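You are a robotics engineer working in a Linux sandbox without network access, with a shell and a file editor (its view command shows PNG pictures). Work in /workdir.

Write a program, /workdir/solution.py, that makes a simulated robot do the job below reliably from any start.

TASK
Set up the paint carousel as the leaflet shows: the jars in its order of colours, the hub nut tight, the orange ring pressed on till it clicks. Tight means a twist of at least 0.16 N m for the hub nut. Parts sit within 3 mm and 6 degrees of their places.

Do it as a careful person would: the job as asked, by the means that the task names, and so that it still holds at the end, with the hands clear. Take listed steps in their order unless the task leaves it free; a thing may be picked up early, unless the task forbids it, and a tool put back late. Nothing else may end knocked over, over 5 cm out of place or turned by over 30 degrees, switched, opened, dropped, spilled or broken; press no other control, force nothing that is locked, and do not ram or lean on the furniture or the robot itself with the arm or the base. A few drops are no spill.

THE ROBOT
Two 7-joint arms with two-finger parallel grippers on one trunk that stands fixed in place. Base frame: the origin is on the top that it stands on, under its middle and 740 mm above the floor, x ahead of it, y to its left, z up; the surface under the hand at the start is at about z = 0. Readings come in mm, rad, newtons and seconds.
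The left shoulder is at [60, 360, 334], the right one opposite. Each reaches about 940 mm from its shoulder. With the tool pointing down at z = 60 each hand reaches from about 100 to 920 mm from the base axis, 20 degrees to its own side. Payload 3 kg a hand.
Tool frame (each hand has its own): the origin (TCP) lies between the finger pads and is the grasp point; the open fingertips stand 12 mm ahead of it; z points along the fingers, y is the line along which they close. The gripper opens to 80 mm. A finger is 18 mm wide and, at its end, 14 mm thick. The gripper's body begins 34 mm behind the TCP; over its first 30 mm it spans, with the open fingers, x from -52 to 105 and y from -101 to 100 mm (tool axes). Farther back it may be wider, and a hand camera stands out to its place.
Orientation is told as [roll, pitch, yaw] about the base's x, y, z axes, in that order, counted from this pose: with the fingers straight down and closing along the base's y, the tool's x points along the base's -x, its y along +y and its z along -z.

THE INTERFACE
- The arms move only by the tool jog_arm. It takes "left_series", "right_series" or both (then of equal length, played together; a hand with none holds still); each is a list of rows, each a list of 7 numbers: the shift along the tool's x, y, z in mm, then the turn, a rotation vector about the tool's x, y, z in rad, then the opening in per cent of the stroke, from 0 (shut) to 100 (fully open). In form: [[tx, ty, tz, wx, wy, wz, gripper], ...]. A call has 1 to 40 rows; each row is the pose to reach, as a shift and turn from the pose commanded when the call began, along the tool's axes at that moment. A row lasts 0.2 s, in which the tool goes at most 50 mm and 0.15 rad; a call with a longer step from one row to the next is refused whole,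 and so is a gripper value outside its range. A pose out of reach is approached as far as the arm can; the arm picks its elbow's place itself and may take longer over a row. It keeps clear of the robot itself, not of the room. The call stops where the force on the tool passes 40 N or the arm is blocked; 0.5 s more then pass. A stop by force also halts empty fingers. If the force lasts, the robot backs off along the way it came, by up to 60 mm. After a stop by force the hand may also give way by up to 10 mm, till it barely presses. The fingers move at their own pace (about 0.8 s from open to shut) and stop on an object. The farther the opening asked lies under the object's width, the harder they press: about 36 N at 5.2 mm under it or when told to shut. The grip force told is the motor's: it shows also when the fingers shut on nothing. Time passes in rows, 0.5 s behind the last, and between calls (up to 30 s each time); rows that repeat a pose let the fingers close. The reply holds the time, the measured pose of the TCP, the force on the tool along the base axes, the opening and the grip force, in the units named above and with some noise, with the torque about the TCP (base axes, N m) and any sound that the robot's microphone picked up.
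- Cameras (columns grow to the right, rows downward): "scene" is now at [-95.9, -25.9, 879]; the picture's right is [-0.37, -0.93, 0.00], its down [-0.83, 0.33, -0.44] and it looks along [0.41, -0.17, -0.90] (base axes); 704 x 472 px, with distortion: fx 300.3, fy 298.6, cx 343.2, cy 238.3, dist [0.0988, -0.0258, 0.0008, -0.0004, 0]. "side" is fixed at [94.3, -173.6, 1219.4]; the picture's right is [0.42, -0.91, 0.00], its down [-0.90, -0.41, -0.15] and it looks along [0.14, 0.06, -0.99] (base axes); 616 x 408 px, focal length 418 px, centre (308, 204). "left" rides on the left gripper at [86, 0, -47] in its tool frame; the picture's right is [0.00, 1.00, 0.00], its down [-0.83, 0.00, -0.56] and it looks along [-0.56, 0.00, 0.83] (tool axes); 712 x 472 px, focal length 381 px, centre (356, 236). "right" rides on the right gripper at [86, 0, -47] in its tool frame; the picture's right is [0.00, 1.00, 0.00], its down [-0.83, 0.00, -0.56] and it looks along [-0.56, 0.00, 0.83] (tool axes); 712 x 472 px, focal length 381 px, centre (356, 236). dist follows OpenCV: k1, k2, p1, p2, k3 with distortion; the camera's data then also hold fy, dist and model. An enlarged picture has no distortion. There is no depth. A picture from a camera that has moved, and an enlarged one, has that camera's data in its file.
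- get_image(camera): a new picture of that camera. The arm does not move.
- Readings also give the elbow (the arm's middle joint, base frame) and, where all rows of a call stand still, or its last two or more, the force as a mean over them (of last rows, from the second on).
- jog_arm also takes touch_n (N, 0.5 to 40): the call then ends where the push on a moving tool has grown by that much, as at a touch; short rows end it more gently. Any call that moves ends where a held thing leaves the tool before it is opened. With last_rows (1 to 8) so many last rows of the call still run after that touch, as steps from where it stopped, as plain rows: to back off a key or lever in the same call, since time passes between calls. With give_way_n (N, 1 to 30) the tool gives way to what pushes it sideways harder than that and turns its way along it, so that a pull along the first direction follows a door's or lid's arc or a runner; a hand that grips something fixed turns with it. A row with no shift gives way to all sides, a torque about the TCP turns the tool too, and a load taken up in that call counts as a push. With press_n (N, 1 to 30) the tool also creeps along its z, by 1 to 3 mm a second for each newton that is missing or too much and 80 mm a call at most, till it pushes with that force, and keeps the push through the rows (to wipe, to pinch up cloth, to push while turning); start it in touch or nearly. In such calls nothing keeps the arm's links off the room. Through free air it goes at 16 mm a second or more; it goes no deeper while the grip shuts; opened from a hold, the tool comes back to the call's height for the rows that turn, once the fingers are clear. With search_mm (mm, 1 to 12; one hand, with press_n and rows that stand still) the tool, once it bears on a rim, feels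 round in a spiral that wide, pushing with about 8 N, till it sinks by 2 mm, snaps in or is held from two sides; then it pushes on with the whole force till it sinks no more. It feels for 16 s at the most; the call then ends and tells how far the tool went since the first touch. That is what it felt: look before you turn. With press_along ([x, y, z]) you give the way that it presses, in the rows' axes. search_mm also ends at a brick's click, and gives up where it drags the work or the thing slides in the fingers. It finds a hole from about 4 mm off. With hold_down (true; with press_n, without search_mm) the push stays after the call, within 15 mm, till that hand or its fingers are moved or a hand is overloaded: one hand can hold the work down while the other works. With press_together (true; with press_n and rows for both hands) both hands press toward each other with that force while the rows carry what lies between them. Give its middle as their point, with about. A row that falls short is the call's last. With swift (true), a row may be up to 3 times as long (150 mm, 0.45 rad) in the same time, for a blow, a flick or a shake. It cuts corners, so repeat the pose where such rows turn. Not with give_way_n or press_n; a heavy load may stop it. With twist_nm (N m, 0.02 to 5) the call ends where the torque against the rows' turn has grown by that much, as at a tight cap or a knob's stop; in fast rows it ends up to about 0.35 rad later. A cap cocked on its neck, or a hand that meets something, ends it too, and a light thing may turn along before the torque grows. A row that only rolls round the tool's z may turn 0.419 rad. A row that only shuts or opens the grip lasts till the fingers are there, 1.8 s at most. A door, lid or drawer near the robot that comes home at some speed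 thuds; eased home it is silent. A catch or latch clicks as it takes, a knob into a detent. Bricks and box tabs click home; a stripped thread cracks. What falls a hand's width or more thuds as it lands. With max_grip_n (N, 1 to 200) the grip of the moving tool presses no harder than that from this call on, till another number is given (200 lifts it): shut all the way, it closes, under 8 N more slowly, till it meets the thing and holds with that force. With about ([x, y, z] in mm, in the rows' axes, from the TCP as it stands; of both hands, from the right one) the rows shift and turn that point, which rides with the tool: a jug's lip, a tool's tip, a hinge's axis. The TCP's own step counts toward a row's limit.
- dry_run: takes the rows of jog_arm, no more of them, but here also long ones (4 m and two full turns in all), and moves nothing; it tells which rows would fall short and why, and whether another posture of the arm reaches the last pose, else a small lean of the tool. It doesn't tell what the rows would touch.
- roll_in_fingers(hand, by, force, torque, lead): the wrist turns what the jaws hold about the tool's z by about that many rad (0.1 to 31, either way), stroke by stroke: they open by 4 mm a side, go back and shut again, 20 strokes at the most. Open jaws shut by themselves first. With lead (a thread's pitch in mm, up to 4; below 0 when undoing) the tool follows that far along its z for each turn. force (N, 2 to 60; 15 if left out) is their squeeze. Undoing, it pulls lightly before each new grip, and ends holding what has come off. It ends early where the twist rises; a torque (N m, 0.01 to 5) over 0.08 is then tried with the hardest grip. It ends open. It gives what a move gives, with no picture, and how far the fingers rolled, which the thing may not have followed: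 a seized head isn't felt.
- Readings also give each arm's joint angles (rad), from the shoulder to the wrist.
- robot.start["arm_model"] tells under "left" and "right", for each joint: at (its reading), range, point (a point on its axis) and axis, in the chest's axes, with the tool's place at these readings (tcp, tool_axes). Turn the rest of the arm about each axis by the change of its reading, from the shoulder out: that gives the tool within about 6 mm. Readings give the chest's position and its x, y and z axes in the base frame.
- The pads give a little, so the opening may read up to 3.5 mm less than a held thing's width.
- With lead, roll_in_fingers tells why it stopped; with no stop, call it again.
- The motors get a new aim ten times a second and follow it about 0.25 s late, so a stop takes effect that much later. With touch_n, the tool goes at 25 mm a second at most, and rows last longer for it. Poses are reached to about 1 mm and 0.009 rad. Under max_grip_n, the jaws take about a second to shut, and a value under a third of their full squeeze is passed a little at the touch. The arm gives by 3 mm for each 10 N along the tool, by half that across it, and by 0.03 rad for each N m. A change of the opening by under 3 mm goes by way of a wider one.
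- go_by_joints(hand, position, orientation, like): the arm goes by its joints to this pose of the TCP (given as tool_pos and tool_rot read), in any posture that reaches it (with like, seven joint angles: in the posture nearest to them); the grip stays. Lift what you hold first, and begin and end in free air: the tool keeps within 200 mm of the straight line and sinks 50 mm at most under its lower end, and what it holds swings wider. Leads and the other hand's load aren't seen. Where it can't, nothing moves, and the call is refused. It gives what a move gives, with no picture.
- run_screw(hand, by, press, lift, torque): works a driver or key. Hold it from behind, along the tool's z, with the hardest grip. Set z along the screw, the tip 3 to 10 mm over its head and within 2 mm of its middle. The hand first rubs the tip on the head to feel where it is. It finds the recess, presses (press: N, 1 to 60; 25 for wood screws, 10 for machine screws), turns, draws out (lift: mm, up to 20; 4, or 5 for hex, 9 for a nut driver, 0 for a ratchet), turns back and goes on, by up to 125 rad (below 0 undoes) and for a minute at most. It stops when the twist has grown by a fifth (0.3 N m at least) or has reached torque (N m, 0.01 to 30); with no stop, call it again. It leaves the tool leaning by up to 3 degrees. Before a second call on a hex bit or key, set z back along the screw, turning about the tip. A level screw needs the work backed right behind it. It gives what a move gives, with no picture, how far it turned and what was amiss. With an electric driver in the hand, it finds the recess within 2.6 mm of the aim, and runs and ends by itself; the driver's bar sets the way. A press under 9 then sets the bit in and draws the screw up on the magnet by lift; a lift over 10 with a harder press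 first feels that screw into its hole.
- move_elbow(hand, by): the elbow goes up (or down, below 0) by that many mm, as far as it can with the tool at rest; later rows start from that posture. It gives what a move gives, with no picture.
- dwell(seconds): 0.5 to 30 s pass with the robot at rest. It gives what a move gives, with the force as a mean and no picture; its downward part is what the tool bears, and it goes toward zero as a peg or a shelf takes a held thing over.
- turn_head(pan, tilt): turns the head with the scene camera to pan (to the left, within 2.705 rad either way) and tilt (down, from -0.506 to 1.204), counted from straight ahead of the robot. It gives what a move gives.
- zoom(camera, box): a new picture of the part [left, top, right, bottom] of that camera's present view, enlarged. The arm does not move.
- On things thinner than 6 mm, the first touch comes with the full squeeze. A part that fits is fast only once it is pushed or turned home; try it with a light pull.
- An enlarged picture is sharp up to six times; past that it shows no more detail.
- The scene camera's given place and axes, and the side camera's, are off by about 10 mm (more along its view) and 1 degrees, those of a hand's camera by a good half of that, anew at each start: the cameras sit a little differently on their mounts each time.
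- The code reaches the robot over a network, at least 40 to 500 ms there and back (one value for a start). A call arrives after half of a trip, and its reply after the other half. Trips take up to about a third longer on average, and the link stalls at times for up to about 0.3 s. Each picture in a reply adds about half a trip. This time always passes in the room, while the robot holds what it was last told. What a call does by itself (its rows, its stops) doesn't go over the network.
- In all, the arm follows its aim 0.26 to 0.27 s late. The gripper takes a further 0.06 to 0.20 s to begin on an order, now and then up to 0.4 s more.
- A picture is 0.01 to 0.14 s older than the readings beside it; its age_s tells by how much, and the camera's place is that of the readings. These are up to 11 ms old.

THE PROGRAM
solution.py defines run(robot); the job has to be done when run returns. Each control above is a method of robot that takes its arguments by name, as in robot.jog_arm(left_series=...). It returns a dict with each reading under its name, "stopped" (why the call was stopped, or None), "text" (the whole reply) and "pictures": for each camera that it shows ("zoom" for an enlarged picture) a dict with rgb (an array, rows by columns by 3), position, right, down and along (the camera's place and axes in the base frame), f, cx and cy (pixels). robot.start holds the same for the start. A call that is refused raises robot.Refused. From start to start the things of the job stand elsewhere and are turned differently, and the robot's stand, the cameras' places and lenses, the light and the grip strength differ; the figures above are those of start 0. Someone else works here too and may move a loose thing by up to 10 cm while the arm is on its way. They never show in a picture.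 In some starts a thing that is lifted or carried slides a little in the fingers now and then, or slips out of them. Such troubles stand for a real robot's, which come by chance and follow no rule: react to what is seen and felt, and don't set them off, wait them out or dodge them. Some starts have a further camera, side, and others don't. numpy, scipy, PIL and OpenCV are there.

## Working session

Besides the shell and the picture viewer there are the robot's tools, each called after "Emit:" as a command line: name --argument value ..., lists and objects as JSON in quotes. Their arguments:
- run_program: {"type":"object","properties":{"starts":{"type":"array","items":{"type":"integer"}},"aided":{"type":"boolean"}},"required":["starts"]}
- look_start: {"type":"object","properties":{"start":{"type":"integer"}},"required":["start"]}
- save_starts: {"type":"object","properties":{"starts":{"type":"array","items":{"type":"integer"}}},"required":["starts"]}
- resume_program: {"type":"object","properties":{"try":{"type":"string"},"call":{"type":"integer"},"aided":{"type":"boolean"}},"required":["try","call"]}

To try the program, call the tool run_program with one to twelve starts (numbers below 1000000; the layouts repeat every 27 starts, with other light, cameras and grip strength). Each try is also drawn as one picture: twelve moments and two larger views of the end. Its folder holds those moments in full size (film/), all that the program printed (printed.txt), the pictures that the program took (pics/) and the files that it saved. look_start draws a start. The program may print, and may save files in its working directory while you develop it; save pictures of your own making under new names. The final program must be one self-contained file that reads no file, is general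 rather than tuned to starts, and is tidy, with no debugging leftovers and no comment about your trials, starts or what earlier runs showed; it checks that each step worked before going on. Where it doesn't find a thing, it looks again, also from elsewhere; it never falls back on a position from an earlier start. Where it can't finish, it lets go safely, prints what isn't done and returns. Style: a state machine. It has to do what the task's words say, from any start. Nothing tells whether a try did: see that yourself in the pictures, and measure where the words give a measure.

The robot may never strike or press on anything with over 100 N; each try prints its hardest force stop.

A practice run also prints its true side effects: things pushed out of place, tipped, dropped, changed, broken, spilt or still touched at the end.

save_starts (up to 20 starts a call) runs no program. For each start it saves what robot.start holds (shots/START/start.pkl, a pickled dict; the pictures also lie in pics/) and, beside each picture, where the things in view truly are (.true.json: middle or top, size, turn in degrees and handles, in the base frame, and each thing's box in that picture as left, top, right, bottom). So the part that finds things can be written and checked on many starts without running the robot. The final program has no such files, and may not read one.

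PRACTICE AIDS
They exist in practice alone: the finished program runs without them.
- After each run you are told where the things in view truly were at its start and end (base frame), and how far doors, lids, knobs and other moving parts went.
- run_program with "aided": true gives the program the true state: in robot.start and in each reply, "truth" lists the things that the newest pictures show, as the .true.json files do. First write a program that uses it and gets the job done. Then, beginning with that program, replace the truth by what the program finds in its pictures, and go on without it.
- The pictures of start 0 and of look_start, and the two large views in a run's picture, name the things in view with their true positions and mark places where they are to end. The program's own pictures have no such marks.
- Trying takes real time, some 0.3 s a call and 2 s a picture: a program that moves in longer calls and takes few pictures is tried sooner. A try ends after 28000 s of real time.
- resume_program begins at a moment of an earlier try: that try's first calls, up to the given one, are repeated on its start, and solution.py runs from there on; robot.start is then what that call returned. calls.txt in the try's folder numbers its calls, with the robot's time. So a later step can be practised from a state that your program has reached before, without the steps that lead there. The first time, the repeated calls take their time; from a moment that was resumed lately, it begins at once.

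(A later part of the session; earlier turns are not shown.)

```bash
cd /workdir && sed -n 520,600p src/h_job.py; cat src/g_room.py
```

```text
        if self.is_holding():
            if self.name in room.mounted or self.is_stuck():
                return self.release
            again = self.is_over_goal() and not self.aside and self.troubles[self.name] % 2
            return self.align if again and self.held_as_seen else self.put_back
        if self.held and self.name not in room.mounted:  # it fell somewhere on the last stretch
            way = (room.parts[self.name].p - arm.pose.p) * [1, 1, 0]
            room.parts[self.name] = Pose(arm.pose.at_height(0).p + way * min(0.5, 80 / (norm(way) + 1)))
        self.held = None
        arm.open(max(arm.aim, self.grip.wide) if self.grip else Arm.STROKE)
        return self.choose if self.name in room.mounted else self.search

    def put_back(self):
        """Takes the part in the hand to a free spot, or to where it was, to be picked up anew."""
        self.rise()
        self.aside = True
        planner, former = self.planner(self.arm), self.room.parts[self.name] * self.held.inverse()
        found = (planner.route_for([], self.held, planner.puts(self.arm.pose, self.held))
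                 or planner.route_for([], self.held, [(0, former)]))
        if not found:
            raise Trouble("there is no way to set it down")
        route, self.goal = found
        self.arm.go(route, step=30.0)
        return self.set_down

    def inspect(self):
        """Looks over the finished carousel."""
        room = self.room
        views = self.look_at(room.base.world([0, -60, 80]), 270, 2)
        self.check_carousel(views)
        for name in ("nut", *JARS, "sponge", "ring"):
            if not self.is_in_place(views, name):
                self.name = name
                room.mounted.discard(name)
                raise Trouble("it is no longer seen in its place")
        if offset(room.parts["turntable"], room.place_of("turntable"))[1] > 0.02 and self.centrings < 4:
            self.name, self.aside = "turntable", False
            self.centrings += 1
            return self.plan
        return None

    def centre(self):
        """Turns the mounted turntable to the middle of its play."""
        self.goal = self.room.place_of("turntable")
        self.arm.twist(wrap(self.room.parts["turntable"].yaw - self.goal.yaw), step=0.03)
        return self.release

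    def finish(self):
        """Puts down what is still in the hand, takes the hands clear and tells how the job stands."""
        with contextlib.suppress(Trouble):
            if self.is_holding() and not self.is_stuck():
                self.put_back()
                self.set_down()
        with contextlib.suppress(Trouble):
            if self.is_holding():
                self.arm.follow([self.arm.pose.at_height(self.grip.height)], touch_n=4)
                self.arm.open(self.grip.loose)
        with contextlib.suppress(Trouble):
            self.park()
        waiting = self.room.waiting()
        print("Not done: " + ", ".join(waiting) if waiting else "All parts are in their places.")


def run(robot):
    Job(robot).run()

# ---------------------------------------------------------------- the room

HAND = Shape([Box((-20, -102, -110), (20, 102, -34)), Box((-53, -18, -82), (-20, 18, -45)),
              Box((20, -15, -83), (112, 15, -44)), Box((-25, -103, -155), (25, 103, -113)),
              Cylinder(50, -215, -108), Cylinder(70, -370, -215)])
MAST = Shape([Cylinder(50, 0, 30), Box((-40, -25, 30), (72, 25, 104)),
              Cylinder(22, 104, 200, (-16, 0)), Cylinder(24, 200, 320, (-36, 0))])
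ARM_FOOT = Shape([Box((-160, -98, 0), (5, 98, 20)), Cylinder(78, 0, 400)])
ROBOT = [Body(MAST, Pose([0, 0, 0]))] + [Body(ARM_FOOT, Pose([60, y, 0])) for y in (-360, 360)]

TRAVEL_HEIGHT = 185.0  # of the tool; what it holds then passes over the shaft and the jars
HOVER = 62.0  # over a grasp or a release, where the camera checks it


def hand_points(opening):
    return np.concatenate([finger_shape(min(opening, Arm.STROKE)).skin, HAND.skin])


def clearance(path, points, bodies, enough=25.0):
    """How near these points of the tool come to the bodies along a path, up to `enough`."""
    swept = np.concatenate([pose.world(points) for pose in path[:1] + subdivided(path, 22.0, 0.2)])
    gap = enough if swept[:, 2].min() > 1.5 else 0.0
    for body in bodies:
        reach = np.hypot(body.shape.radius, body.shape.height / 2) + gap
        near = swept[norm(swept - body.middle) < reach]
        if len(near):
            gap = min(gap, body.distance(near).min())
    return gap


class Room:
    """Where things are believed to be, and which parts are mounted."""

    def __init__(self):
        self.base, self.cards, self.parts, self.mounted = None, [], {}, set()
        self.shunned = []  # spots on the table that proved not to be free

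    def fixed(self):
        return self.bodies(but=STEPS)

    def body(self, name):
        return Body(SHAPES[name], self.parts[name])

    def things(self, but=()):
        """All that stands on the table."""
        base = [Body(BASE, self.base)] if self.base else []
        return base + self.cards + [self.body(name) for name in self.parts if name not in but]

    def bodies(self, but=()):
        return ROBOT + self.things(but)

    def waiting(self):
        return [name for name in STEPS if name not in self.mounted]

    def place_of(self, name):
        """Where the leaflet wants a part; the jars go by the turntable as it sits."""
        if name not in JARS:
            return self.base * PLACES[name]
        index = JARS.index(name)
        turntable = self.parts["turntable"] if "turntable" in self.mounted else self.place_of("turntable")
        return turntable * Pose(SOCKETS[index], spun(index * np.pi / 6))

    def carousel(self):
        """The shape of the turntable with the jars that it holds."""
        jars = [Cylinder(17.4, 16, 46.5, SOCKETS[JARS.index(name)], face=True) for name in JARS if name in self.mounted]
        return Shape(TURNTABLE.solids + jars, TURNTABLE.marks)

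    def turn_carousel(self, pose):
        self.parts["turntable"] = pose
        self.parts.update({name: self.place_of(name) for name in JARS if name in self.mounted})

    def will_be_covered(self, name, arms):
        """Whether the carousel will be in the way of the hands when this part's turn comes."""
        part, turn = self.body(name), STEPS.index(name)
        distance = norm(part.pose.p - self.base.p)
        if distance > 240 or distance < TURNTABLE.radius + part.shape.radius + 6:
            return distance <= 240
        bodies = ([Body(SHAPES[other], self.place_of(other)) for other in STEPS[:turn]]
                  + self.bodies(but=STEPS[:turn + 1]))
        hand = hand_points(GRIPS[kind_of(name)].wide)
        return not any(cost < 9 for arm in arms
                       for cost, _ in rated(arm, grasps(name, part.pose, 0.0), hand, bodies))

    def release_of(self, name):
        """The part where the hand lets it go, and the bodies beside it there."""
        part = Body(SHAPES[name], self.place_of(name).shifted(DROPS.get(name, 0) * UP))
        return part.pose, apart_from(part, self.bodies(but=[name]))

    def is_crowded(self, name):
        """Whether a hand has no room at a part's place."""
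        (pose, beside), hand = self.release_of(name), hand_points(GRIPS[kind_of(name)].loose)
        return all(clearance([put], hand, beside) <= 3 for put in grasps(name, pose, 0.0))

    def nearest_loose(self, point, but):
        """The small loose part that is nearest to a point, if one is near enough to hinder a hand."""
        distances = {name: self.body(name).distance(point) for name in self.waiting()
                     if name in self.parts and name not in (*but, "turntable")}
        return min((name for name in distances if distances[name] < 170), key=distances.get, default=None)

    def free_spots(self, name, arm, arms, views):
        """Bare places on the table where `arm` can set a part down and it is easily taken up again."""
        radius, place = SHAPES[name].radius, self.place_of(name).p
        spots = np.array([(x, y, 0.0) for x in range(120, 600, 20) for y in range(-660, 661, 20)])
        room = np.min([body.distance(spots + 4 * UP) for body in self.bodies(but=[name])], 0) - radius
        tall = np.min([body.distance(spots + 60 * UP) for body in ROBOT + self.cards], 0)
        free = ((room > 34) & (tall > 75) & (norm(spots - self.base.p) > 165 + radius)
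                & np.all([norm(spots - spot) > 60 for spot in (self.parts[name].p, *self.shunned)], 0))
        able = [other for other in arms if can_release(other, place)]
        costs = [reach_cost(arm, spot) + min(reach_cost(a, spot) + reach_cost(a, place) for a in able)
                 + 60 / gap + norm(spot - place) / 500 for spot, gap in zip(spots[free], np.minimum(room[free], 70))]
        best = []
        for spot in spots[free][np.argsort(costs)]:
            if len(best) < 4 and all(norm(spot - other) > 70 for other in best) and is_bare(views, spot, radius + 28):
                best.append(spot)
        return best


# ---------------------------------------------------------------- planning

TILTS = (0.0, 0.3, -0.15, 0.6, -0.3, 0.9, -0.48, 1.1)  # of the tool, its camera's side up

# From the travel height down to the grasp; from that height to over the release; the part's pose at the end.
Move = namedtuple("Move", "ladder route goal")


def ladders(arm, pose, back):
    """Ways down to a pose from the travel height: straight, from farther out, from ahead."""
    hover = pose.shifted(HOVER * back)
    top = hover.at_height(max(TRAVEL_HEIGHT, hover.p[2] + 1))
    outward = unit((pose.p - arm.shoulder) * [1, 1, 0])
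    return [[top.shifted(shift), hover, pose] for shift in (0 * UP, 90 * outward, 100 * LEVEL[0])]


def routes(arm, start, end):
    """The stops between two poses at the travel height or over it: direct, or turning in the open."""
    a, b = arm.polar(start), arm.polar(end)
    azimuth = arm.sign * np.clip(arm.sign * (a[1] + b[1]) / 2, -0.7, 0.9)
    return [end], [arm.from_polar([460, azimuth, max(a[2], b[2], 230), *pose[3:]]) for pose in (a, b)] + [end]


def find_route(arm, before, put, points, bodies):
    """A clear route to over `put` that the arm can go, with its way down, after the path `before`."""
    start = before[-1] if before else arm.pose
    for top, hover, _ in ladders(arm, put, UP):
        for stops in routes(arm, start, top):
            route = arm.swing([start] + stops) + [hover]
            if clearance([start] + route, points, bodies) > 5 and arm.can_follow(before + route + [put]):
                return route
    return None


def reach_cost(arm, wrist):
    """How ill it suits the arm to have its wrist over that point."""
    radius, inward = norm((wrist - arm.shoulder)[:2]), -arm.sign * bearing_of(wrist - arm.shoulder)
    if not 215 < radius < 900:
        return np.inf
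    return max(340 - radius, 0) / 20 + max(radius - 650, 0) / 80 + 4 * max(inward - 1.15, 0)


def can_release(arm, wrist):
    """Near its own shoulder a loaded arm runs into the robot's body."""
    return norm((wrist - arm.shoulder)[:2]) > 305


def awkwardness(arm, pose):
    """How far from its ease a pose takes the arm; infinite where it is not worth asking."""
    radius, _, _, _, pitch, wrist = arm.polar(pose)
    twist = abs(wrist - Arm.WRIST_MIDDLE * arm.sign)
    if radius > 930 or any(norm(wrist_of(pose) - place) < 30 for place in arm.balked):
        return np.inf
    return reach_cost(arm, wrist_of(pose)) + 4 * max(twist - 2.3, 0) + 0.15 * twist + 3 * abs(pitch)


def grip_of(name, pose):
    return SPONGE_LENGTHWISE if name == "sponge" and abs(pose.R[2, 1]) > 0.7 else GRIPS[kind_of(name)]


def grasps(name, pose, tilt):
    """Poses of the tool that hold a part across its axis, however it rests."""
    along, height = GRIPS[kind_of(name)].height, SHAPES[name].height
    point = pose.world((height - along if pose.lean > HEAD_DOWN else min(along, height + 5 * pose.R[2, 2])) * UP)
    point[2] = max(point[2], 2.5 + 12 * np.cos(tilt) + 9 * abs(np.sin(tilt)))
    if np.sin(pose.lean) > UPRIGHT:
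        yaw, count = bearing_of(pose.R[:, 2]), 2
    else:
        yaw, count = pose.yaw, 2 if name == "sponge" else 24
    return [Pose(point, tool_axes(0, tilt, yaw + k * 2 * np.pi / count)) for k in range(count)]


def held_in(tool, pose):
    """A part's pose in the tool's frame, once the fingers have centred and squared it."""
    held, across = tool.inverse() * pose, np.array([1, 0, 1])
    squaring = turned(np.cross(held.R[:, 2], unit(held.R[:, 2] * across)))
    return Pose(squaring @ held.p * across, squaring @ held.R)


def set_downs(part, spots, held):
    """Poses of the tool that set a part on these spots: upright, or on its side if it was head down.
    Where the hand would meet the table, the part is left to tip or sink the last bit."""
    slant, hand = np.arctan2(-held.R[0, 2], -held.R[2, 2]), hand_points(Arm.STROKE)
    pitch = np.sign(slant) * np.pi / 2 * (part.pose.lean > HEAD_DOWN) - slant
    for gap, tip in itertools.product((0, 3), np.linspace(0, 0.22, 12)):
        axes = tool_axes(0, pitch - np.sign(pitch) * tip, 0) @ held.R
        put = resting(part.shape, 0 * UP, axes).shifted(gap * UP) * held.inverse()
        if put.world(hand)[:, 2].min() > 2:
            return [pose * put for spot in spots for pose in turns_of(Pose(spot), 12)]
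    return []


def rated(arm, poses, points, bodies, back=None):
    """(cost, pose) of those poses that the hand can come to, the best first."""
    options = []
    for pose in poses:
        cost = awkwardness(arm, pose)
        if cost < np.inf:
            gap = clearance([pose, pose.shifted(HOVER * (-pose.R[:, 2] if back is None else back))], points, bodies)
            if gap > 3:
                options.append((cost + 40 / gap, pose))
    return sorted(options, key=lambda option: option[0])


def turns_of(pose, count):
    return [pose * Pose([0, 0, 0], spun(k * 2 * np.pi / count)) for k in range(count)]


def apart_from(body, others):
    """The other bodies, but for those that this one rests on."""
    return [other for other in others if other.distance(body.skin()).min() > 4]


class Planner:
    """Finds how one arm takes a part from where it is to its place, or else to one of some spots."""

    def __init__(self, arm, room, name, spots=None):
        self.arm, self.name, self.part, self.spots = arm, name, room.body(name), spots
        self.others, grip = room.bodies(but=[name]), grip_of(name, self.part.pose)
        self.place, self.beside = room.release_of(name) if spots is None else (None, self.others)
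        self.open_hand, self.loose_hand = hand_points(grip.wide), hand_points(grip.loose)
        self.releases, self.reachable = {}, {}

    def can_reach(self, pose):
        key = tuple(np.round(np.append(pose.p / 4, 20 * pose.R[:2])))
        if key not in self.reachable:
            self.reachable[key] = self.arm.can_reach(pose)
        return self.reachable[key]

    def rate_releases(self, held):
        if self.spots is None:
            poses = [goal * held.inverse() for goal in turns_of(self.place, LIKENESS.get(self.name, 24))]
        else:
            poses = set_downs(self.part, self.spots, held)
        poses = [pose for pose in poses if can_release(self.arm, wrist_of(pose))]
        return rated(self.arm, poses, self.loose_hand, self.beside, UP)

    def puts(self, pick, held):
        """(cost, the tool's pose) of the releases that go with a grasp, the best first."""
        turn_matters = self.name in LIKENESS and self.spots is None
        key = tuple(np.round(np.append(held.p, 50 * (held.R if turn_matters else held.R[:, 2]))))
        if key not in self.releases:
            self.releases[key] = self.rate_releases(held)
        options, arm = [], self.arm
        for cost, put in self.releases[key]:
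            wrist = arm.polar(put)[5]
            if self.name == "nut" and self.spots is None:  # its first turn onto the thread has to be a long one
                cost += 2 * max(Arm.WRIST_MIDDLE * arm.sign + 1.8 - wrist, 0)
            options.append((cost + 0.15 * abs(wrist - arm.polar(pick)[5]), put))
        return sorted(options, key=lambda option: option[0])

    def picks(self, tilt):
        """(cost, grasp, its releases), the best first."""
        options = []
        for cost, pick in rated(self.arm, grasps(self.name, self.part.pose, tilt), self.open_hand, self.others):
            if self.part.distance(pick.world(HAND.skin)).min() > 2:
                puts = self.puts(pick, held_in(pick, self.part.pose))
                options += [(cost + puts[0][0], pick, puts)] if puts else []
        return sorted(options, key=lambda option: option[0])

    def route_for(self, before, held, puts):
        """A route to one of the best releases and the part's pose there, or None."""
        load = np.concatenate([self.loose_hand, held.world(self.part.shape.skin)])
        for put in itertools.islice((put for _, put in puts[:12] if self.can_reach(put)), 3):
            route = find_route(self.arm, before, put, load, self.others)
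            if route:
                return route, put * held
        return None

    def search(self, picks, travel, visits=4):
        """Takes the hand over a grasp from which the whole move can be made, and returns that move."""
        for _, pick, puts in picks:
            if not (self.can_reach(pick) and any(self.can_reach(put) for _, put in puts[:12])):
                continue
            held, back = held_in(pick, self.part.pose), -pick.R[:, 2]
            for top, hover, _ in ladders(self.arm, pick, back):
                lift = [pick.shifted(8 * back), hover, top]
                if (clearance([hover, top], self.open_hand, self.others) > 5
                        and clearance(lift, held.world(self.part.shape.skin), apart_from(self.part, self.others)) > 2
                        and self.can_reach(top) and travel(top) and self.arm.can_follow([hover, pick])):
                    found = self.route_for([hover, pick, hover, top], held, puts)
                    if found:
                        return Move([top, hover, pick], *found)
                    break
            visits -= 1
            if not visits:
                break
        return None
```

```bash
cd /workdir && cat src/e_find.py src/c_kit.py
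```

```text
# ---------------------------------------------------------------- finding things

class Grid:
    """A level grid over the part of the table that some views show (rows along x)."""

    def __init__(self, views, step):
        corners = np.concatenate([v.on_level(np.array([[0, 0], [0, 1], [1, 0], [1, 1]]) * v.size, 0)
                                  for v in views])
        low = np.clip(corners.min(0)[:2], (-80, -900), (700, 700))
        high = np.clip(corners.max(0)[:2], low + 100, (860, 900))
        self.step, self.low = step, low
        self.xy = np.stack(np.meshgrid(*map(np.arange, low, high, (step, step)), indexing="ij"), -1)

    def points(self, z):
        return np.dstack([self.xy, np.full(self.xy.shape[:2], z)])

    def blend(self, views, z, layer):
        """The mean over the views of layer(view) at that height, scaled to -1..1; 0 if unseen."""
        total, weight = 0.0, 1e-3
        for view in views:
            pixels = view.project(self.points(z))
            seen = view.read(view.clear, pixels)
            total, weight = total + seen * (2 * view.read(np.float32(layer(view)), pixels) - 1), weight + seen
        return total / weight

    def mean_over(self, values, zone, reach, yaw):
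        """At each cell, the mean of values over zone(x, y), turned by yaw and put on that cell."""
        steps = np.arange(-int(reach / self.step), int(reach / self.step) + 1) * self.step
        x, y = np.meshgrid(steps, steps, indexing="ij")
        kernel = np.float32(zone(np.cos(yaw) * x + np.sin(yaw) * y, np.cos(yaw) * y - np.sin(yaw) * x))
        return cv2.filter2D(np.float32(values), -1, kernel / kernel.sum(), borderType=cv2.BORDER_CONSTANT)

    def best_match(self, pattern, reach, yaws, allowed=True):
        """The pose where the zones of a pattern [(values, zone)] all agree best, and how well."""
        best = -1.0, None
        for yaw in yaws:
            means = np.array([self.mean_over(values, zone, reach, yaw) for values, zone in pattern])
            score = np.where(allowed, (means.mean(0) + means.min(0)) / 2, -1)
            cell = np.unravel_index(score.argmax(), score.shape)
            if score[cell] > best[0]:
                best = score[cell], Pose([*self.xy[cell], 0], spun(yaw))
        return best

    def away_from(self, bodies, margin):
        points = self.points(3.0)
        return np.all([body.distance(points) > margin for body in bodies] or [True], 0)


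def strip(x0, x1, y0, y1):
    return lambda x, y: (x >= x0) & (x <= x1) & (y >= y0) & (y <= y1)


def annulus(r0, r1):
    return lambda x, y: (np.hypot(x, y) >= r0) & (np.hypot(x, y) <= r1)


def without(zone, hole):
    return lambda x, y: zone(x, y) & ~hole(x, y)


def is_table(view):
    return view.table


def is_grey(view):
    """Neutral things are bluer than the tan table."""
    return (norm(view.tones[..., 1:] - [-0.12, 0.25]) < 0.17) * (1 - view.table)


def is_dark(view):
    return (view.tones[..., 0] < -0.45) * is_grey(view)


def is_paper(view):
    return (view.tones[..., 0] > -1.0) * (1 - view.table)


def find_base(views):
    grid = Grid(views, 5.0)
    grey, table = grid.blend(views, 5, is_grey), grid.blend(views, 0, is_table)
    pattern = [(grey, strip(-70, 70, -210, -70)), (grey, strip(-70, 70, -70, 70)),
               (table, without(strip(-104, 104, -244, 104), strip(-84, 84, -224, 84))),
               (grid.blend(views, 45, is_dark), strip(-45, 45, -45, 45))]
    score, pose = grid.best_match(pattern, 270, np.arange(-np.pi, np.pi, np.pi / 30))
    return pose if score > 0.4 else None


def fitted_card(views, foot, width, height, lean):
    shape = Shape([Box((0, -width / 2, 0), (2, width / 2, height))],
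                  bulk=[Box((0, -width / 2, -60), (140, width / 2, height))])
    guesses = [foot * Pose([0, y, 0], turned([0, lean, 0])) for y in range(-90, 91, 15)]
    fits = [fit_pose(views, shape, guess, SLIDE_AND_SPIN, (10, 4)) for guess in guesses]
    return Body(shape, max(fits, key=lambda fit: fit.quality).pose)


def find_cards(views, known):
    """The cards, first by the line where each stands on the table, and the space behind them."""
    grid, cards = Grid(views, 4.0), []
    paper, table = grid.blend(views, 0, is_paper), grid.blend(views, 0, is_table)
    for width, height, lean in CARDS:
        half, free = width / 2, grid.away_from(known + cards, 12)
        ends = without(strip(-10, 12, -half - 30, half + 30), strip(-20, 20, -half - 8, half + 8))
        pattern = [(table, strip(-24, -2, -half, half)), (table, ends),
                   (np.where(free, paper, -1), strip(2, 24, -half, half))]
        score, foot = grid.best_match(pattern, half + 40, np.arange(-0.8, 0.81, 0.04))
        if score > 0.3:
            cards.append(fitted_card(views, foot, width, height, lean))
    if len(cards) == len(CARDS):
        cards.append(Body(BEHIND_CARDS, Pose([max(card.pose.p[0] for card in cards), 0, 0])))
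    return cards


def tone_at(views, points, blockers=()):
    """The typical tone of these points in the views that show most of them, or None."""
    tones = []
    for view in views:
        seen = view.shows(points, blockers)
        if seen.mean() > 0.5:
            tones.append(np.median(view.read(view.tones, view.project(points[seen])), 0))
    return np.median(tones, 0) if tones else None


def by_its_dots(views, pose):
    """The turntable's pose, spun about its axis so that the colours of its four dots agree."""
    angles = np.arange(120) * np.pi / 60
    points = pose.world(norm(DOTS[0, :2]) * heading(angles) + 5 * UP)
    contrast = np.zeros((120, 3))
    for view in views:
        seen = view.shows(points)
        if seen.sum() > 20:
            tones = view.read(view.tones, view.project(points[seen]))
            contrast[seen] += tones - np.median(tones, 0)
    dots = unit(np.array([TONES[colour] for colour in DOT_COLOURS]) - TONES["white"])
    score = sum(np.roll(contrast @ dot, -30 * k + near) for k, dot in enumerate(dots) for near in (-2, 0, 2))
    return pose * Pose([0, 0, 0], spun(angles[score.argmax()]))


def fitted_turntable(views, guess, is_level):
    pose = fit_pose(views, Shape(TURNTABLE.solids), guess, SLIDE if is_level else IN_SPACE, (12, 7, 4, 2)).pose
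    return fit_pose(views, TURNTABLE, by_its_dots(views, pose), SLIDE_AND_SPIN if is_level else range(6), (3, 2, 1.5, 1))


def find_turntable(views, known):
    """The turntable, flat on the table."""
    grid = Grid(views, 4.0)
    pattern = [(grid.blend(views, 8, is_grey), annulus(25, 105)),
               (grid.blend(views, 3, is_table), annulus(122, 140)),
               (grid.blend(views, 32, is_dark), annulus(0, 18))]
    score, pose = grid.best_match(pattern, 145, [0.0], grid.away_from(known, 60))
    fit = fitted_turntable(views, pose, True) if score > 0.35 else None
    return fit.pose if fit and fit.quality > 0.3 else None


def find_fallen_turntable(views):
    """The turntable, flat on the table or propped up on something."""
    grid, fits = Grid(views, 4.0), []
    for z in (0, 20, 40, 60, 80):
        dark = grid.blend(views, z + 8, is_dark)
        pattern = [(grid.blend(views, z + 8, is_grey), annulus(25, 105)), (-dark, annulus(35, 60)),
                   (grid.blend(views, z + 30, is_dark), annulus(0, 18))]
        score, pose = grid.best_match(pattern, 110, [0.0])
        if score > 0.3:
            tilts = [0 * UP, *(0.25 * heading(np.arange(6) * np.pi / 3))] if z else []
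            fits += [fitted_turntable(views, Pose(pose.p + z * UP, turned(tilt)), False) for tilt in tilts]
            fits += [] if z else [fitted_turntable(views, pose, True)]
    print("   fallen", [(f.pose.p.round().tolist(), round(f.pose.lean, 2), round(f.quality, 2)) for f in sorted(fits, key=lambda f: -f.quality)[:6]])  # dev
    best = max(fits, key=lambda fit: fit.quality + 0.05 * (fit.pose.p[2] == 0), default=None)
    return best.pose if best and best.quality > 0.4 else None


# For each round kind of part: the circles (radius, height) that mark it from above,
# and where its colour is read (radii, height).
ROUND_KINDS = {
    "jar": ([(17.7, 42)], ((5, 9, 13), 42)),
    "cup": ([(26, 56)], ((20, 25), 56)),
    "ring": ([(30, 14), (16, 14)], ((21, 25), 14)),
    "bearing": ([(24, 12), (13, 12)], ((17, 20), 12)),
    "nut": ([(16, 18), (16, 18), (5, 18)], ((9, 12), 18)),
    "scrubber": ([(19.6, 4)], ((9, 13, 17), 6)),
}
MOST_DOUBT = 7.0


def kind_of(name):
    return "jar" if name in JARS else name


def face_points(name):
    """Points of a part's upper face, in its own frame."""
    if name == "sponge":
        return np.array([(x, y, 26.0) for x in (-18, -9, 0, 9, 18) for y in (-11, 0, 11)])
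    radii, z = ROUND_KINDS[kind_of(name)][1]
    return joined(circle(r, z, count=12) for r in radii)[0]


class Slopes:
    """The directions of a picture's edges, laid on level planes."""

    def __init__(self, view, grid):
        self.view, self.grid, self.planes = view, grid, {}
        blur = 0.35 * grid.step / view.scale(view.on_level(view.centre, 20))
        self.image = cv2.GaussianBlur(np.sqrt(view.image), (0, 0), blur)

    def plane(self, z):
        if z not in self.planes:
            pixels = self.view.project(self.grid.points(z))
            level = self.view.read(self.image, pixels)
            gx, gy = (cv2.Scharr(level, -1, *order) / 32 for order in ((0, 1), (1, 0)))
            xx, yy, xy = (cv2.transform(a * b, np.ones((1, 3))) for a, b in ((gx, gx), (gy, gy), (gx, gy)))
            weight = cv2.erode(self.view.read(self.view.clear, pixels), None) / (xx + yy + 0.08)
            self.planes[z] = (xx - yy) * weight, 2 * xy * weight
        return self.planes[z]

    def roundness(self, radius, z):
        """At each cell, how well the edges follow a circle around it at that height."""
        step = self.grid.step
        reach = int(radius / step + 3)
        x, y = np.mgrid[-reach:reach + 1, -reach:reach + 1] * step
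        shell = np.exp(-0.5 * ((np.hypot(x, y) - radius) / (0.6 * step)) ** 2)
        shell, double = np.float32(shell / shell.sum()), np.float32(2 * np.arctan2(y, x))
        return sum(cv2.filter2D(values, -1, shell * wave(double))
                   for values, wave in zip(self.plane(z), (np.cos, np.sin)))


def peaks(grid, score, least, most, apart=8.0):
    """The places of the highest scores."""
    top, best = (score >= cv2.dilate(score, np.ones((9, 9), np.uint8))) & (score > least), []
    for xy in grid.xy[top][np.argsort(-score[top])]:
        if len(best) < most and all(norm(xy - other) > apart for other in best):
            best.append(xy)
    return best


def sponge_guesses(view, known):
    grid, inside = Grid([view], 3.0), strip(-24, 24, -17, 17)
    like = grid.blend([view], 26, lambda view: tone_gap(view.tones, "sponge") < 1.7)
    pattern = [(like, inside), (0.5 - like / 2, without(strip(-31, 31, -24, 24), inside))]
    free = grid.away_from(known, 10)
    for _ in range(2):
        score, pose = grid.best_match(pattern, 40, np.arange(18) * np.pi / 18, free)
        if score < 0.3:
            return
        yield pose
        free = free & (norm(grid.xy - pose.p[:2]) > 35)


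def guesses_in(view, kinds, known):
    """(kind, pose) of what may be a part in one picture."""
    grid = Grid([view], 1.8)
    slopes, free = Slopes(view, grid), grid.away_from(known, 10)
    for kind in kinds:
        if kind == "sponge":
            yield from ((kind, pose) for pose in sponge_guesses(view, known))
        else:
            score = np.mean([slopes.roundness(r, z) for r, z in ROUND_KINDS[kind][0]], 0)
            yield from ((kind, Pose([*xy, 0])) for xy in peaks(grid, score * free, 0.3, 16))


def on_table(views, shape, pose):
    """The share of the ground around a standing part that looks like the table."""
    points, body = pose.world(circle(shape.radius + 9, 0, count=32)[0]), Body(shape, pose)
    values = [view.read(view.table, view.project(points))[view.shows(points, [body])] for view in views]
    return max([v.mean() for v in values if len(v) > 5], default=0.0)


def is_bare(views, spot, radius):
    """Whether some view shows nothing but table around that spot."""
    rings = np.array([spot + circle(share * radius, 0, count=24)[0] for share in (0.2, 0.6, 1)])
    return any(view.shows(rings[-1]).all() and view.read(view.table, view.project(rings)).mean(1).min() > 0.85
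               for view in views)


def level_freedoms(name, pose):
    return SLIDE_AND_SPIN if name in LIKENESS or np.sin(pose.lean) > UPRIGHT else SLIDE


Sighting = namedtuple("Sighting", "kind pose quality tone")


def sightings(views, names, known):
    """What stands upright on the table, apart from the `known` bodies, and may be one of these parts."""
    found = []
    for view in views:
        for kind, guess in guesses_in(view, sorted({kind_of(name) for name in names}), known):
            kin = [name for name in names if kind_of(name) == kind]
            tone = tone_at([view], guess.world(face_points(kin[0])), known)
            if (tone is None or min(tone_gap(tone, name) for name in kin) > 5
                    or any(s.kind == kind and s.quality > 0.5 and norm(s.pose.p - guess.p) < 5 for s in found)):
                continue
            shape, near = SHAPES[kin[0]], [body for body in known if body.distance(guess.p) < 150]
            fit = fit_pose(views, shape, guess, level_freedoms(kind, guess), (4, 3, 2), near)
            if fit.quality > 0.3 and on_table(views, shape, fit.pose) > 0.3:
                found.append(Sighting(kind, fit.pose, fit.quality, tone))
    return found


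def named(found, names, believed):
    """Gives the sightings their names, each name and each spot once: {name: pose}."""
    spots = []
    for sighting in sorted(found, key=lambda s: -s.quality):
        spot = next((spot for spot in spots if norm(spot[0].pose.p - sighting.pose.p) < 30), None)
        spot.append(sighting) if spot else spots.append([sighting])

    def doubt(name, sighting):
        if sighting.kind != kind_of(name):
            return np.inf
        stayed = name in believed and norm(believed[name].p - sighting.pose.p) < 6
        return tone_gap(sighting.tone, name) + 8 * (1 - sighting.quality) - 2 * stayed

    doubts = np.array([[min(MOST_DOUBT, *(doubt(name, s) for s in spot)) for spot in spots] for name in names])
    return {names[i]: min(spots[j], key=lambda s: doubt(names[i], s)).pose
            for i, j in zip(*linear_sum_assignment(doubts)) if doubts[i, j] < MOST_DOUBT}


# ---------------------------------------------------------------- finding a part that fell

def is_coloured_like(view, name):
    return np.clip(4 - tone_gap(view.tones, name, 0.4), 0, 1) * (1 - view.table)


def coloured_spots(views, name, known):
    """Middles of patches in a part's colour that are none of the `known` bodies, the best first."""
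    grid, radius = Grid(views, 3.0), 0.7 * SHAPES[name].radius
    likeness = {view: is_coloured_like(view, name) * (1 - view.cover(known)) for view in views}
    heights, scores = np.arange(12, 135, 12), []
    for z in heights:
        like = grid.blend(views, z, likeness.get)
        scores.append(grid.mean_over(like, annulus(0, radius), 30, 0)
                      - grid.mean_over(like, annulus(40, 52), 55, 0) - z / 800)
    best = np.max(scores, 0)
    cells = [tuple(np.int32(np.round((xy - grid.low) / grid.step))) for xy in peaks(grid, best, 0.3, 4, 35.0)]
    return [np.array([*grid.xy[cell], heights[np.argmax(scores, 0)[cell]]]) for cell in cells]


class Outlines:
    """The directions of a picture's edges, spread by a millimetre or two."""

    def __init__(self, view, point):
        self.view, pixel = view, 1 / view.scale(point)
        image = cv2.GaussianBlur(np.sqrt(view.image), (0, 0), 0.4 * pixel)
        gx, gy = (cv2.Scharr(image, -1, *order) * pixel / 32 for order in ((1, 0), (0, 1)))
        xx, yy, xy = (cv2.transform(a * b, np.ones((1, 3))) for a, b in ((gx, gx), (gy, gy), (gx, gy)))
        self.field = cv2.GaussianBlur(cv2.merge([xx - yy, 2 * xy]) / (xx + yy + 0.1)[..., None], (0, 0), pixel)

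    def agreement(self, shape, pose, shifts, blockers):
        """For each shift of a shape, how well its edges run along the picture's."""
        view, (points, tangents) = self.view, shape.edges(pose.local(self.view.camera.p))
        points = pose.world(points)
        along = unit(view.project(points + 0.1 * tangents @ pose.R.T) - view.project(points))
        wanted = np.stack([along[:, 1] ** 2 - along[:, 0] ** 2, -2 * along[:, 0] * along[:, 1]], -1)
        seen = view.shows(points, blockers)
        found = view.read(self.field, view.project(points + shifts[:, None]))
        return (found * wanted).sum(-1) @ seen / (seen.sum() + 10)


def orientations(name, leans):
    """The ways in which a part can be turned at each of these leans."""
    spins = (0, np.pi / 2) if name == "sponge" else (0,)
    return [spun(yaw) @ turned([0, lean, 0]) @ spun(spin) for lean in leans for spin in spins
            for yaw in np.arange(24 if np.sin(lean) > 0.01 or name == "sponge" else 1) * np.pi / 12
            if lean < 2 or name not in TWO_FACED]


def examine(views, name, spot, blockers):
    """The pose of a part whose middle is near that spot, at rest on the table or propped up on
    something; None if it is not there."""
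    shape, outlines = SHAPES[name], [Outlines(view, spot) for view in views]
    level = np.array([(x, y, 0) for x in np.arange(-18, 19, 2) for y in np.arange(-18, 19, 2)])
    space = np.array(list(itertools.product(np.arange(-12, 13, 3), repeat=3)))
    rests = orientations(name, (0, 1.88) if name == "scrubber" else (0, np.pi / 2, np.pi))
    props = orientations(name, np.arange(7) * np.pi / 6)

    def best_placed(poses, shifts):
        scores = np.array([sum(o.agreement(shape, pose, shifts, blockers) for o in outlines) for pose in poses])
        return [poses[k].shifted(shifts[scores[k].argmax()]) for k in np.argsort(-scores.max(1))[:5]]

    fits = [fit_pose(views, shape, pose, SLIDE_AND_SPIN, (3, 2, 1, 1), blockers)
            for pose in best_placed([resting(shape, spot, axes) for axes in rests], level)]
    if any(body.distance(spot) < shape.radius + 25 for body in blockers):
        for pose in best_placed([Pose(spot - shape.height / 2 * axes[:, 2], axes) for axes in props], space):
            middle = Pose(Body(shape, pose).middle, pose.R)
            fit = fit_pose(views, shape, pose, range(6 if name == "sponge" else 5), (4, 3, 2, 1, 1), blockers, middle)
            fits.append(fit._replace(quality=fit.quality - 0.1))
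    print("   examine", [(round(f.pose.lean, 2), round(f.pose.R[2,1], 1), round(bearing_of(f.pose.R[:, 2]), 2), round(f.quality, 2)) for f in fits])  # dev
    best = max(fits, key=lambda fit: fit.quality)
    covers = [view.cover([Body(shape, best.pose)]) for view in views]
    share = max((is_coloured_like(view, name) * cover).sum() / (cover.sum() + 1) for view, cover in zip(views, covers))
    print("   best", Body(shape, best.pose).middle, best.pose.R[:, 2], "q %.2f share %.2f" % (best.quality, share))  # dev
    return best.pose if best.quality > 0.3 and share > 0.2 else None

# ---------------------------------------------------------------- the kit
# The base's frame: origin under the shaft, x away from its front, y to its left.
# The turntable's frame: x toward the red dot.

JARS = ("red", "orange", "yellow", "green", "teal", "blue", "purple", "pink",
        "brown", "black", "grey", "white")  # anticlockwise from the red dot
STEPS = ("bearing", "turntable", "nut") + JARS + ("sponge", "cup", "scrubber", "ring")

SOCKETS = 88.0 * heading(np.arange(12) * np.pi / 6) + 5 * UP
DOTS = 54.6 * heading(np.arange(4) * np.pi / 2) + 5 * UP
DOT_COLOURS = JARS[::3]
CUP_HOLDER, SPONGE_HOLDER = np.array([-35.0, -175.0, 5.0]), np.array([40.0, -175.0, 5.0])

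BASE = Shape(
    [Box((-74.2, -214, 0), (74.2, 74, 5.6)), Box((-54.8, -54.8, 5.6), (54.8, 54.8, 44.8), 3.2),
     Cylinder(30.5, 5.6, 21, CUP_HOLDER), Box((17, -205, 5.6), (63, -145, 13.6)),
     Cylinder(12.2, 44.8, 49.6), Cylinder(4, 49.6, 100)])
TURNTABLE = Shape(
    [Cylinder(113, 0, 5), Cylinder(20, 5, 32)],
    [circle(r, 16, socket, 12) for socket in SOCKETS for r in (17.6, 21.1)]
    + [circle(8.2, 5, dot, 12) for dot in DOTS],
    bulk=[Cylinder(113, 0, 16), Cylinder(20, 0, 32)])
JAR = Shape([Cylinder(17, 0, 30, fillets=(2, 0), face=True), Cylinder(18, 30, 42, fillets=(0, 1.5), face=True)],
            bulk=[Cylinder(17, 0, 42, top_radius=18)])
SHAPES = dict(
    dict.fromkeys(JARS, JAR),
    turntable=TURNTABLE,
    bearing=Shape([Cylinder(24, 0, 12, face=True, hollows=[Cylinder(13, 0, 12)])]),
    nut=Shape([Cylinder(10, 0, 5.5, face=True, hollows=[Cylinder(5, 0, 4)]),
               Cylinder(16, 5.5, 18, face=True, hollows=[Cylinder(5, 7, 18)])]),
    sponge=Shape([Box((-25, -18, 0), (25, 18, 26), 2.0, face=True)]),
    cup=Shape([Cylinder(24.8, 0, 56, top_radius=26.7, fillets=(2, 0),
                        hollows=[Cylinder(22.6, 4, 56, top_radius=23.7)])],
              bulk=[Cylinder(25.5, 0, 56, top_radius=26.7)]),
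    scrubber=Shape([Cylinder(19.6, 0, 6), Cylinder(6, 6, 48, fillets=(0, 1.2), face=True)],
                   bulk=[Cylinder(19.6, 0, 12), Cylinder(6, 0, 48)]),
    ring=Shape([Cylinder(30, 0, 14, face=True, hollows=[Cylinder(27, 0, 10), Cylinder(16, 10, 14)])]))
TWO_FACED = ("bearing", "sponge")  # the same either way up
UPRIGHT, HEAD_DOWN = 0.12, 2.2  # a part's lean under the one, over the other

# Where the parts end, in the base's frame.
PLACES = dict(bearing=Pose(45 * UP), turntable=Pose(57 * UP, spun(np.pi)), nut=Pose(89 * UP),
              sponge=Pose(SPONGE_HOLDER, spun(np.pi / 2)), cup=Pose(CUP_HOLDER),
              scrubber=Pose(CUP_HOLDER + 4 * UP), ring=Pose(CUP_HOLDER + 46 * UP))

# How a part is held: the tool's height over its foot, its width there, the squeeze,
# the opening on the way to it and the opening that lets it go.
Grip = namedtuple("Grip", "height width force wide loose")
GRIPS = dict(bearing=Grip(17, 47.5, 25, 72, 62), turntable=Grip(22, 39.8, 200, 64, 54),
             nut=Grip(18, 31, 25, 56, 46), jar=Grip(34, 34.6, 20, 60, 48),
             sponge=Grip(25, 35.6, 10, 60, 48), cup=Grip(46, 52.4, 18, 76, 66),
             scrubber=Grip(46, 11.2, 30, 36, 26), ring=Grip(14.5, 59, 30, 80, 74))
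SPONGE_LENGTHWISE = Grip(25, 49.6, 10, 74, 62)

# The hand cannot follow these parts all the way down; it lets them go that much over their places.
DROPS = dict(bearing=6.0, scrubber=19.0)
LIKENESS = dict(turntable=1, sponge=2)  # in how many turns a part fits its place; round ones in any
FASTENERS = ("nut", "ring")
THREAD_PITCH = 1.5
TIGHT = 0.3  # N m; well over the 0.16 that is asked, as the reading is noisy

# The two cards stand on their lower edge (y along it) and lean back.
CARDS = ((418, 305, 0.56), (243, 243, 0.51))  # width, height, lean
BEHIND_CARDS = Shape([Box((165, -1000, 0), (300, 1000, 600))])  # where a wall may stand

# The tones of the upper faces (see `View`).
NEUTRAL = np.float32([-0.11, 0.24])
TONES = dict(
    red=(-1.08, 1.0, 0.17), orange=(-0.4, 0.54, -0.54), yellow=(0.12, 0.04, -0.82), green=(-0.31, -0.72, -0.32),
    teal=(-0.26, -0.96, 0.29), blue=(-0.7, -0.51, 0.85), purple=(-0.77, 0.23, 0.87), pink=(-0.25, 0.38, 0.43),
    brown=(-0.76, 0.22, -0.07), black=(-1.03, -0.11, 0.25), grey=(-0.23, -0.12, 0.25), white=(0.29, -0.11, 0.22),
    bearing=(0.0, -0.11, 0.22), nut=(-0.6, 0.17, -0.89), sponge=(0.1, 0.0, -0.53), cup=(-0.9, -0.85, 0.32),
    scrubber=(-1.15, 0.24, 1.0), ring=(-0.36, 0.48, -0.55))
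METAL = ("bearing", "nut")


def tone_gap(tones, name, shade=0.2):
    """How unlike a part these tones are; up to about 3 is alike. A gleam may wash a colour out."""
    light, chroma = TONES[name][0], np.float32(TONES[name][1:]) - NEUTRAL
    strength, hue = norm(chroma), unit(chroma + np.float32(1e-6))
    off = tones[..., 1:] - NEUTRAL - chroma
    return np.sqrt(((tones[..., 0] - light) / (0.5 if name in METAL else shade)) ** 2
                   + (off @ hue / (0.05 + 0.2 * strength)) ** 2
                   + (off @ (hue[::-1] * np.float32([1, -1])) / (0.05 + 0.07 * strength)) ** 2)
```

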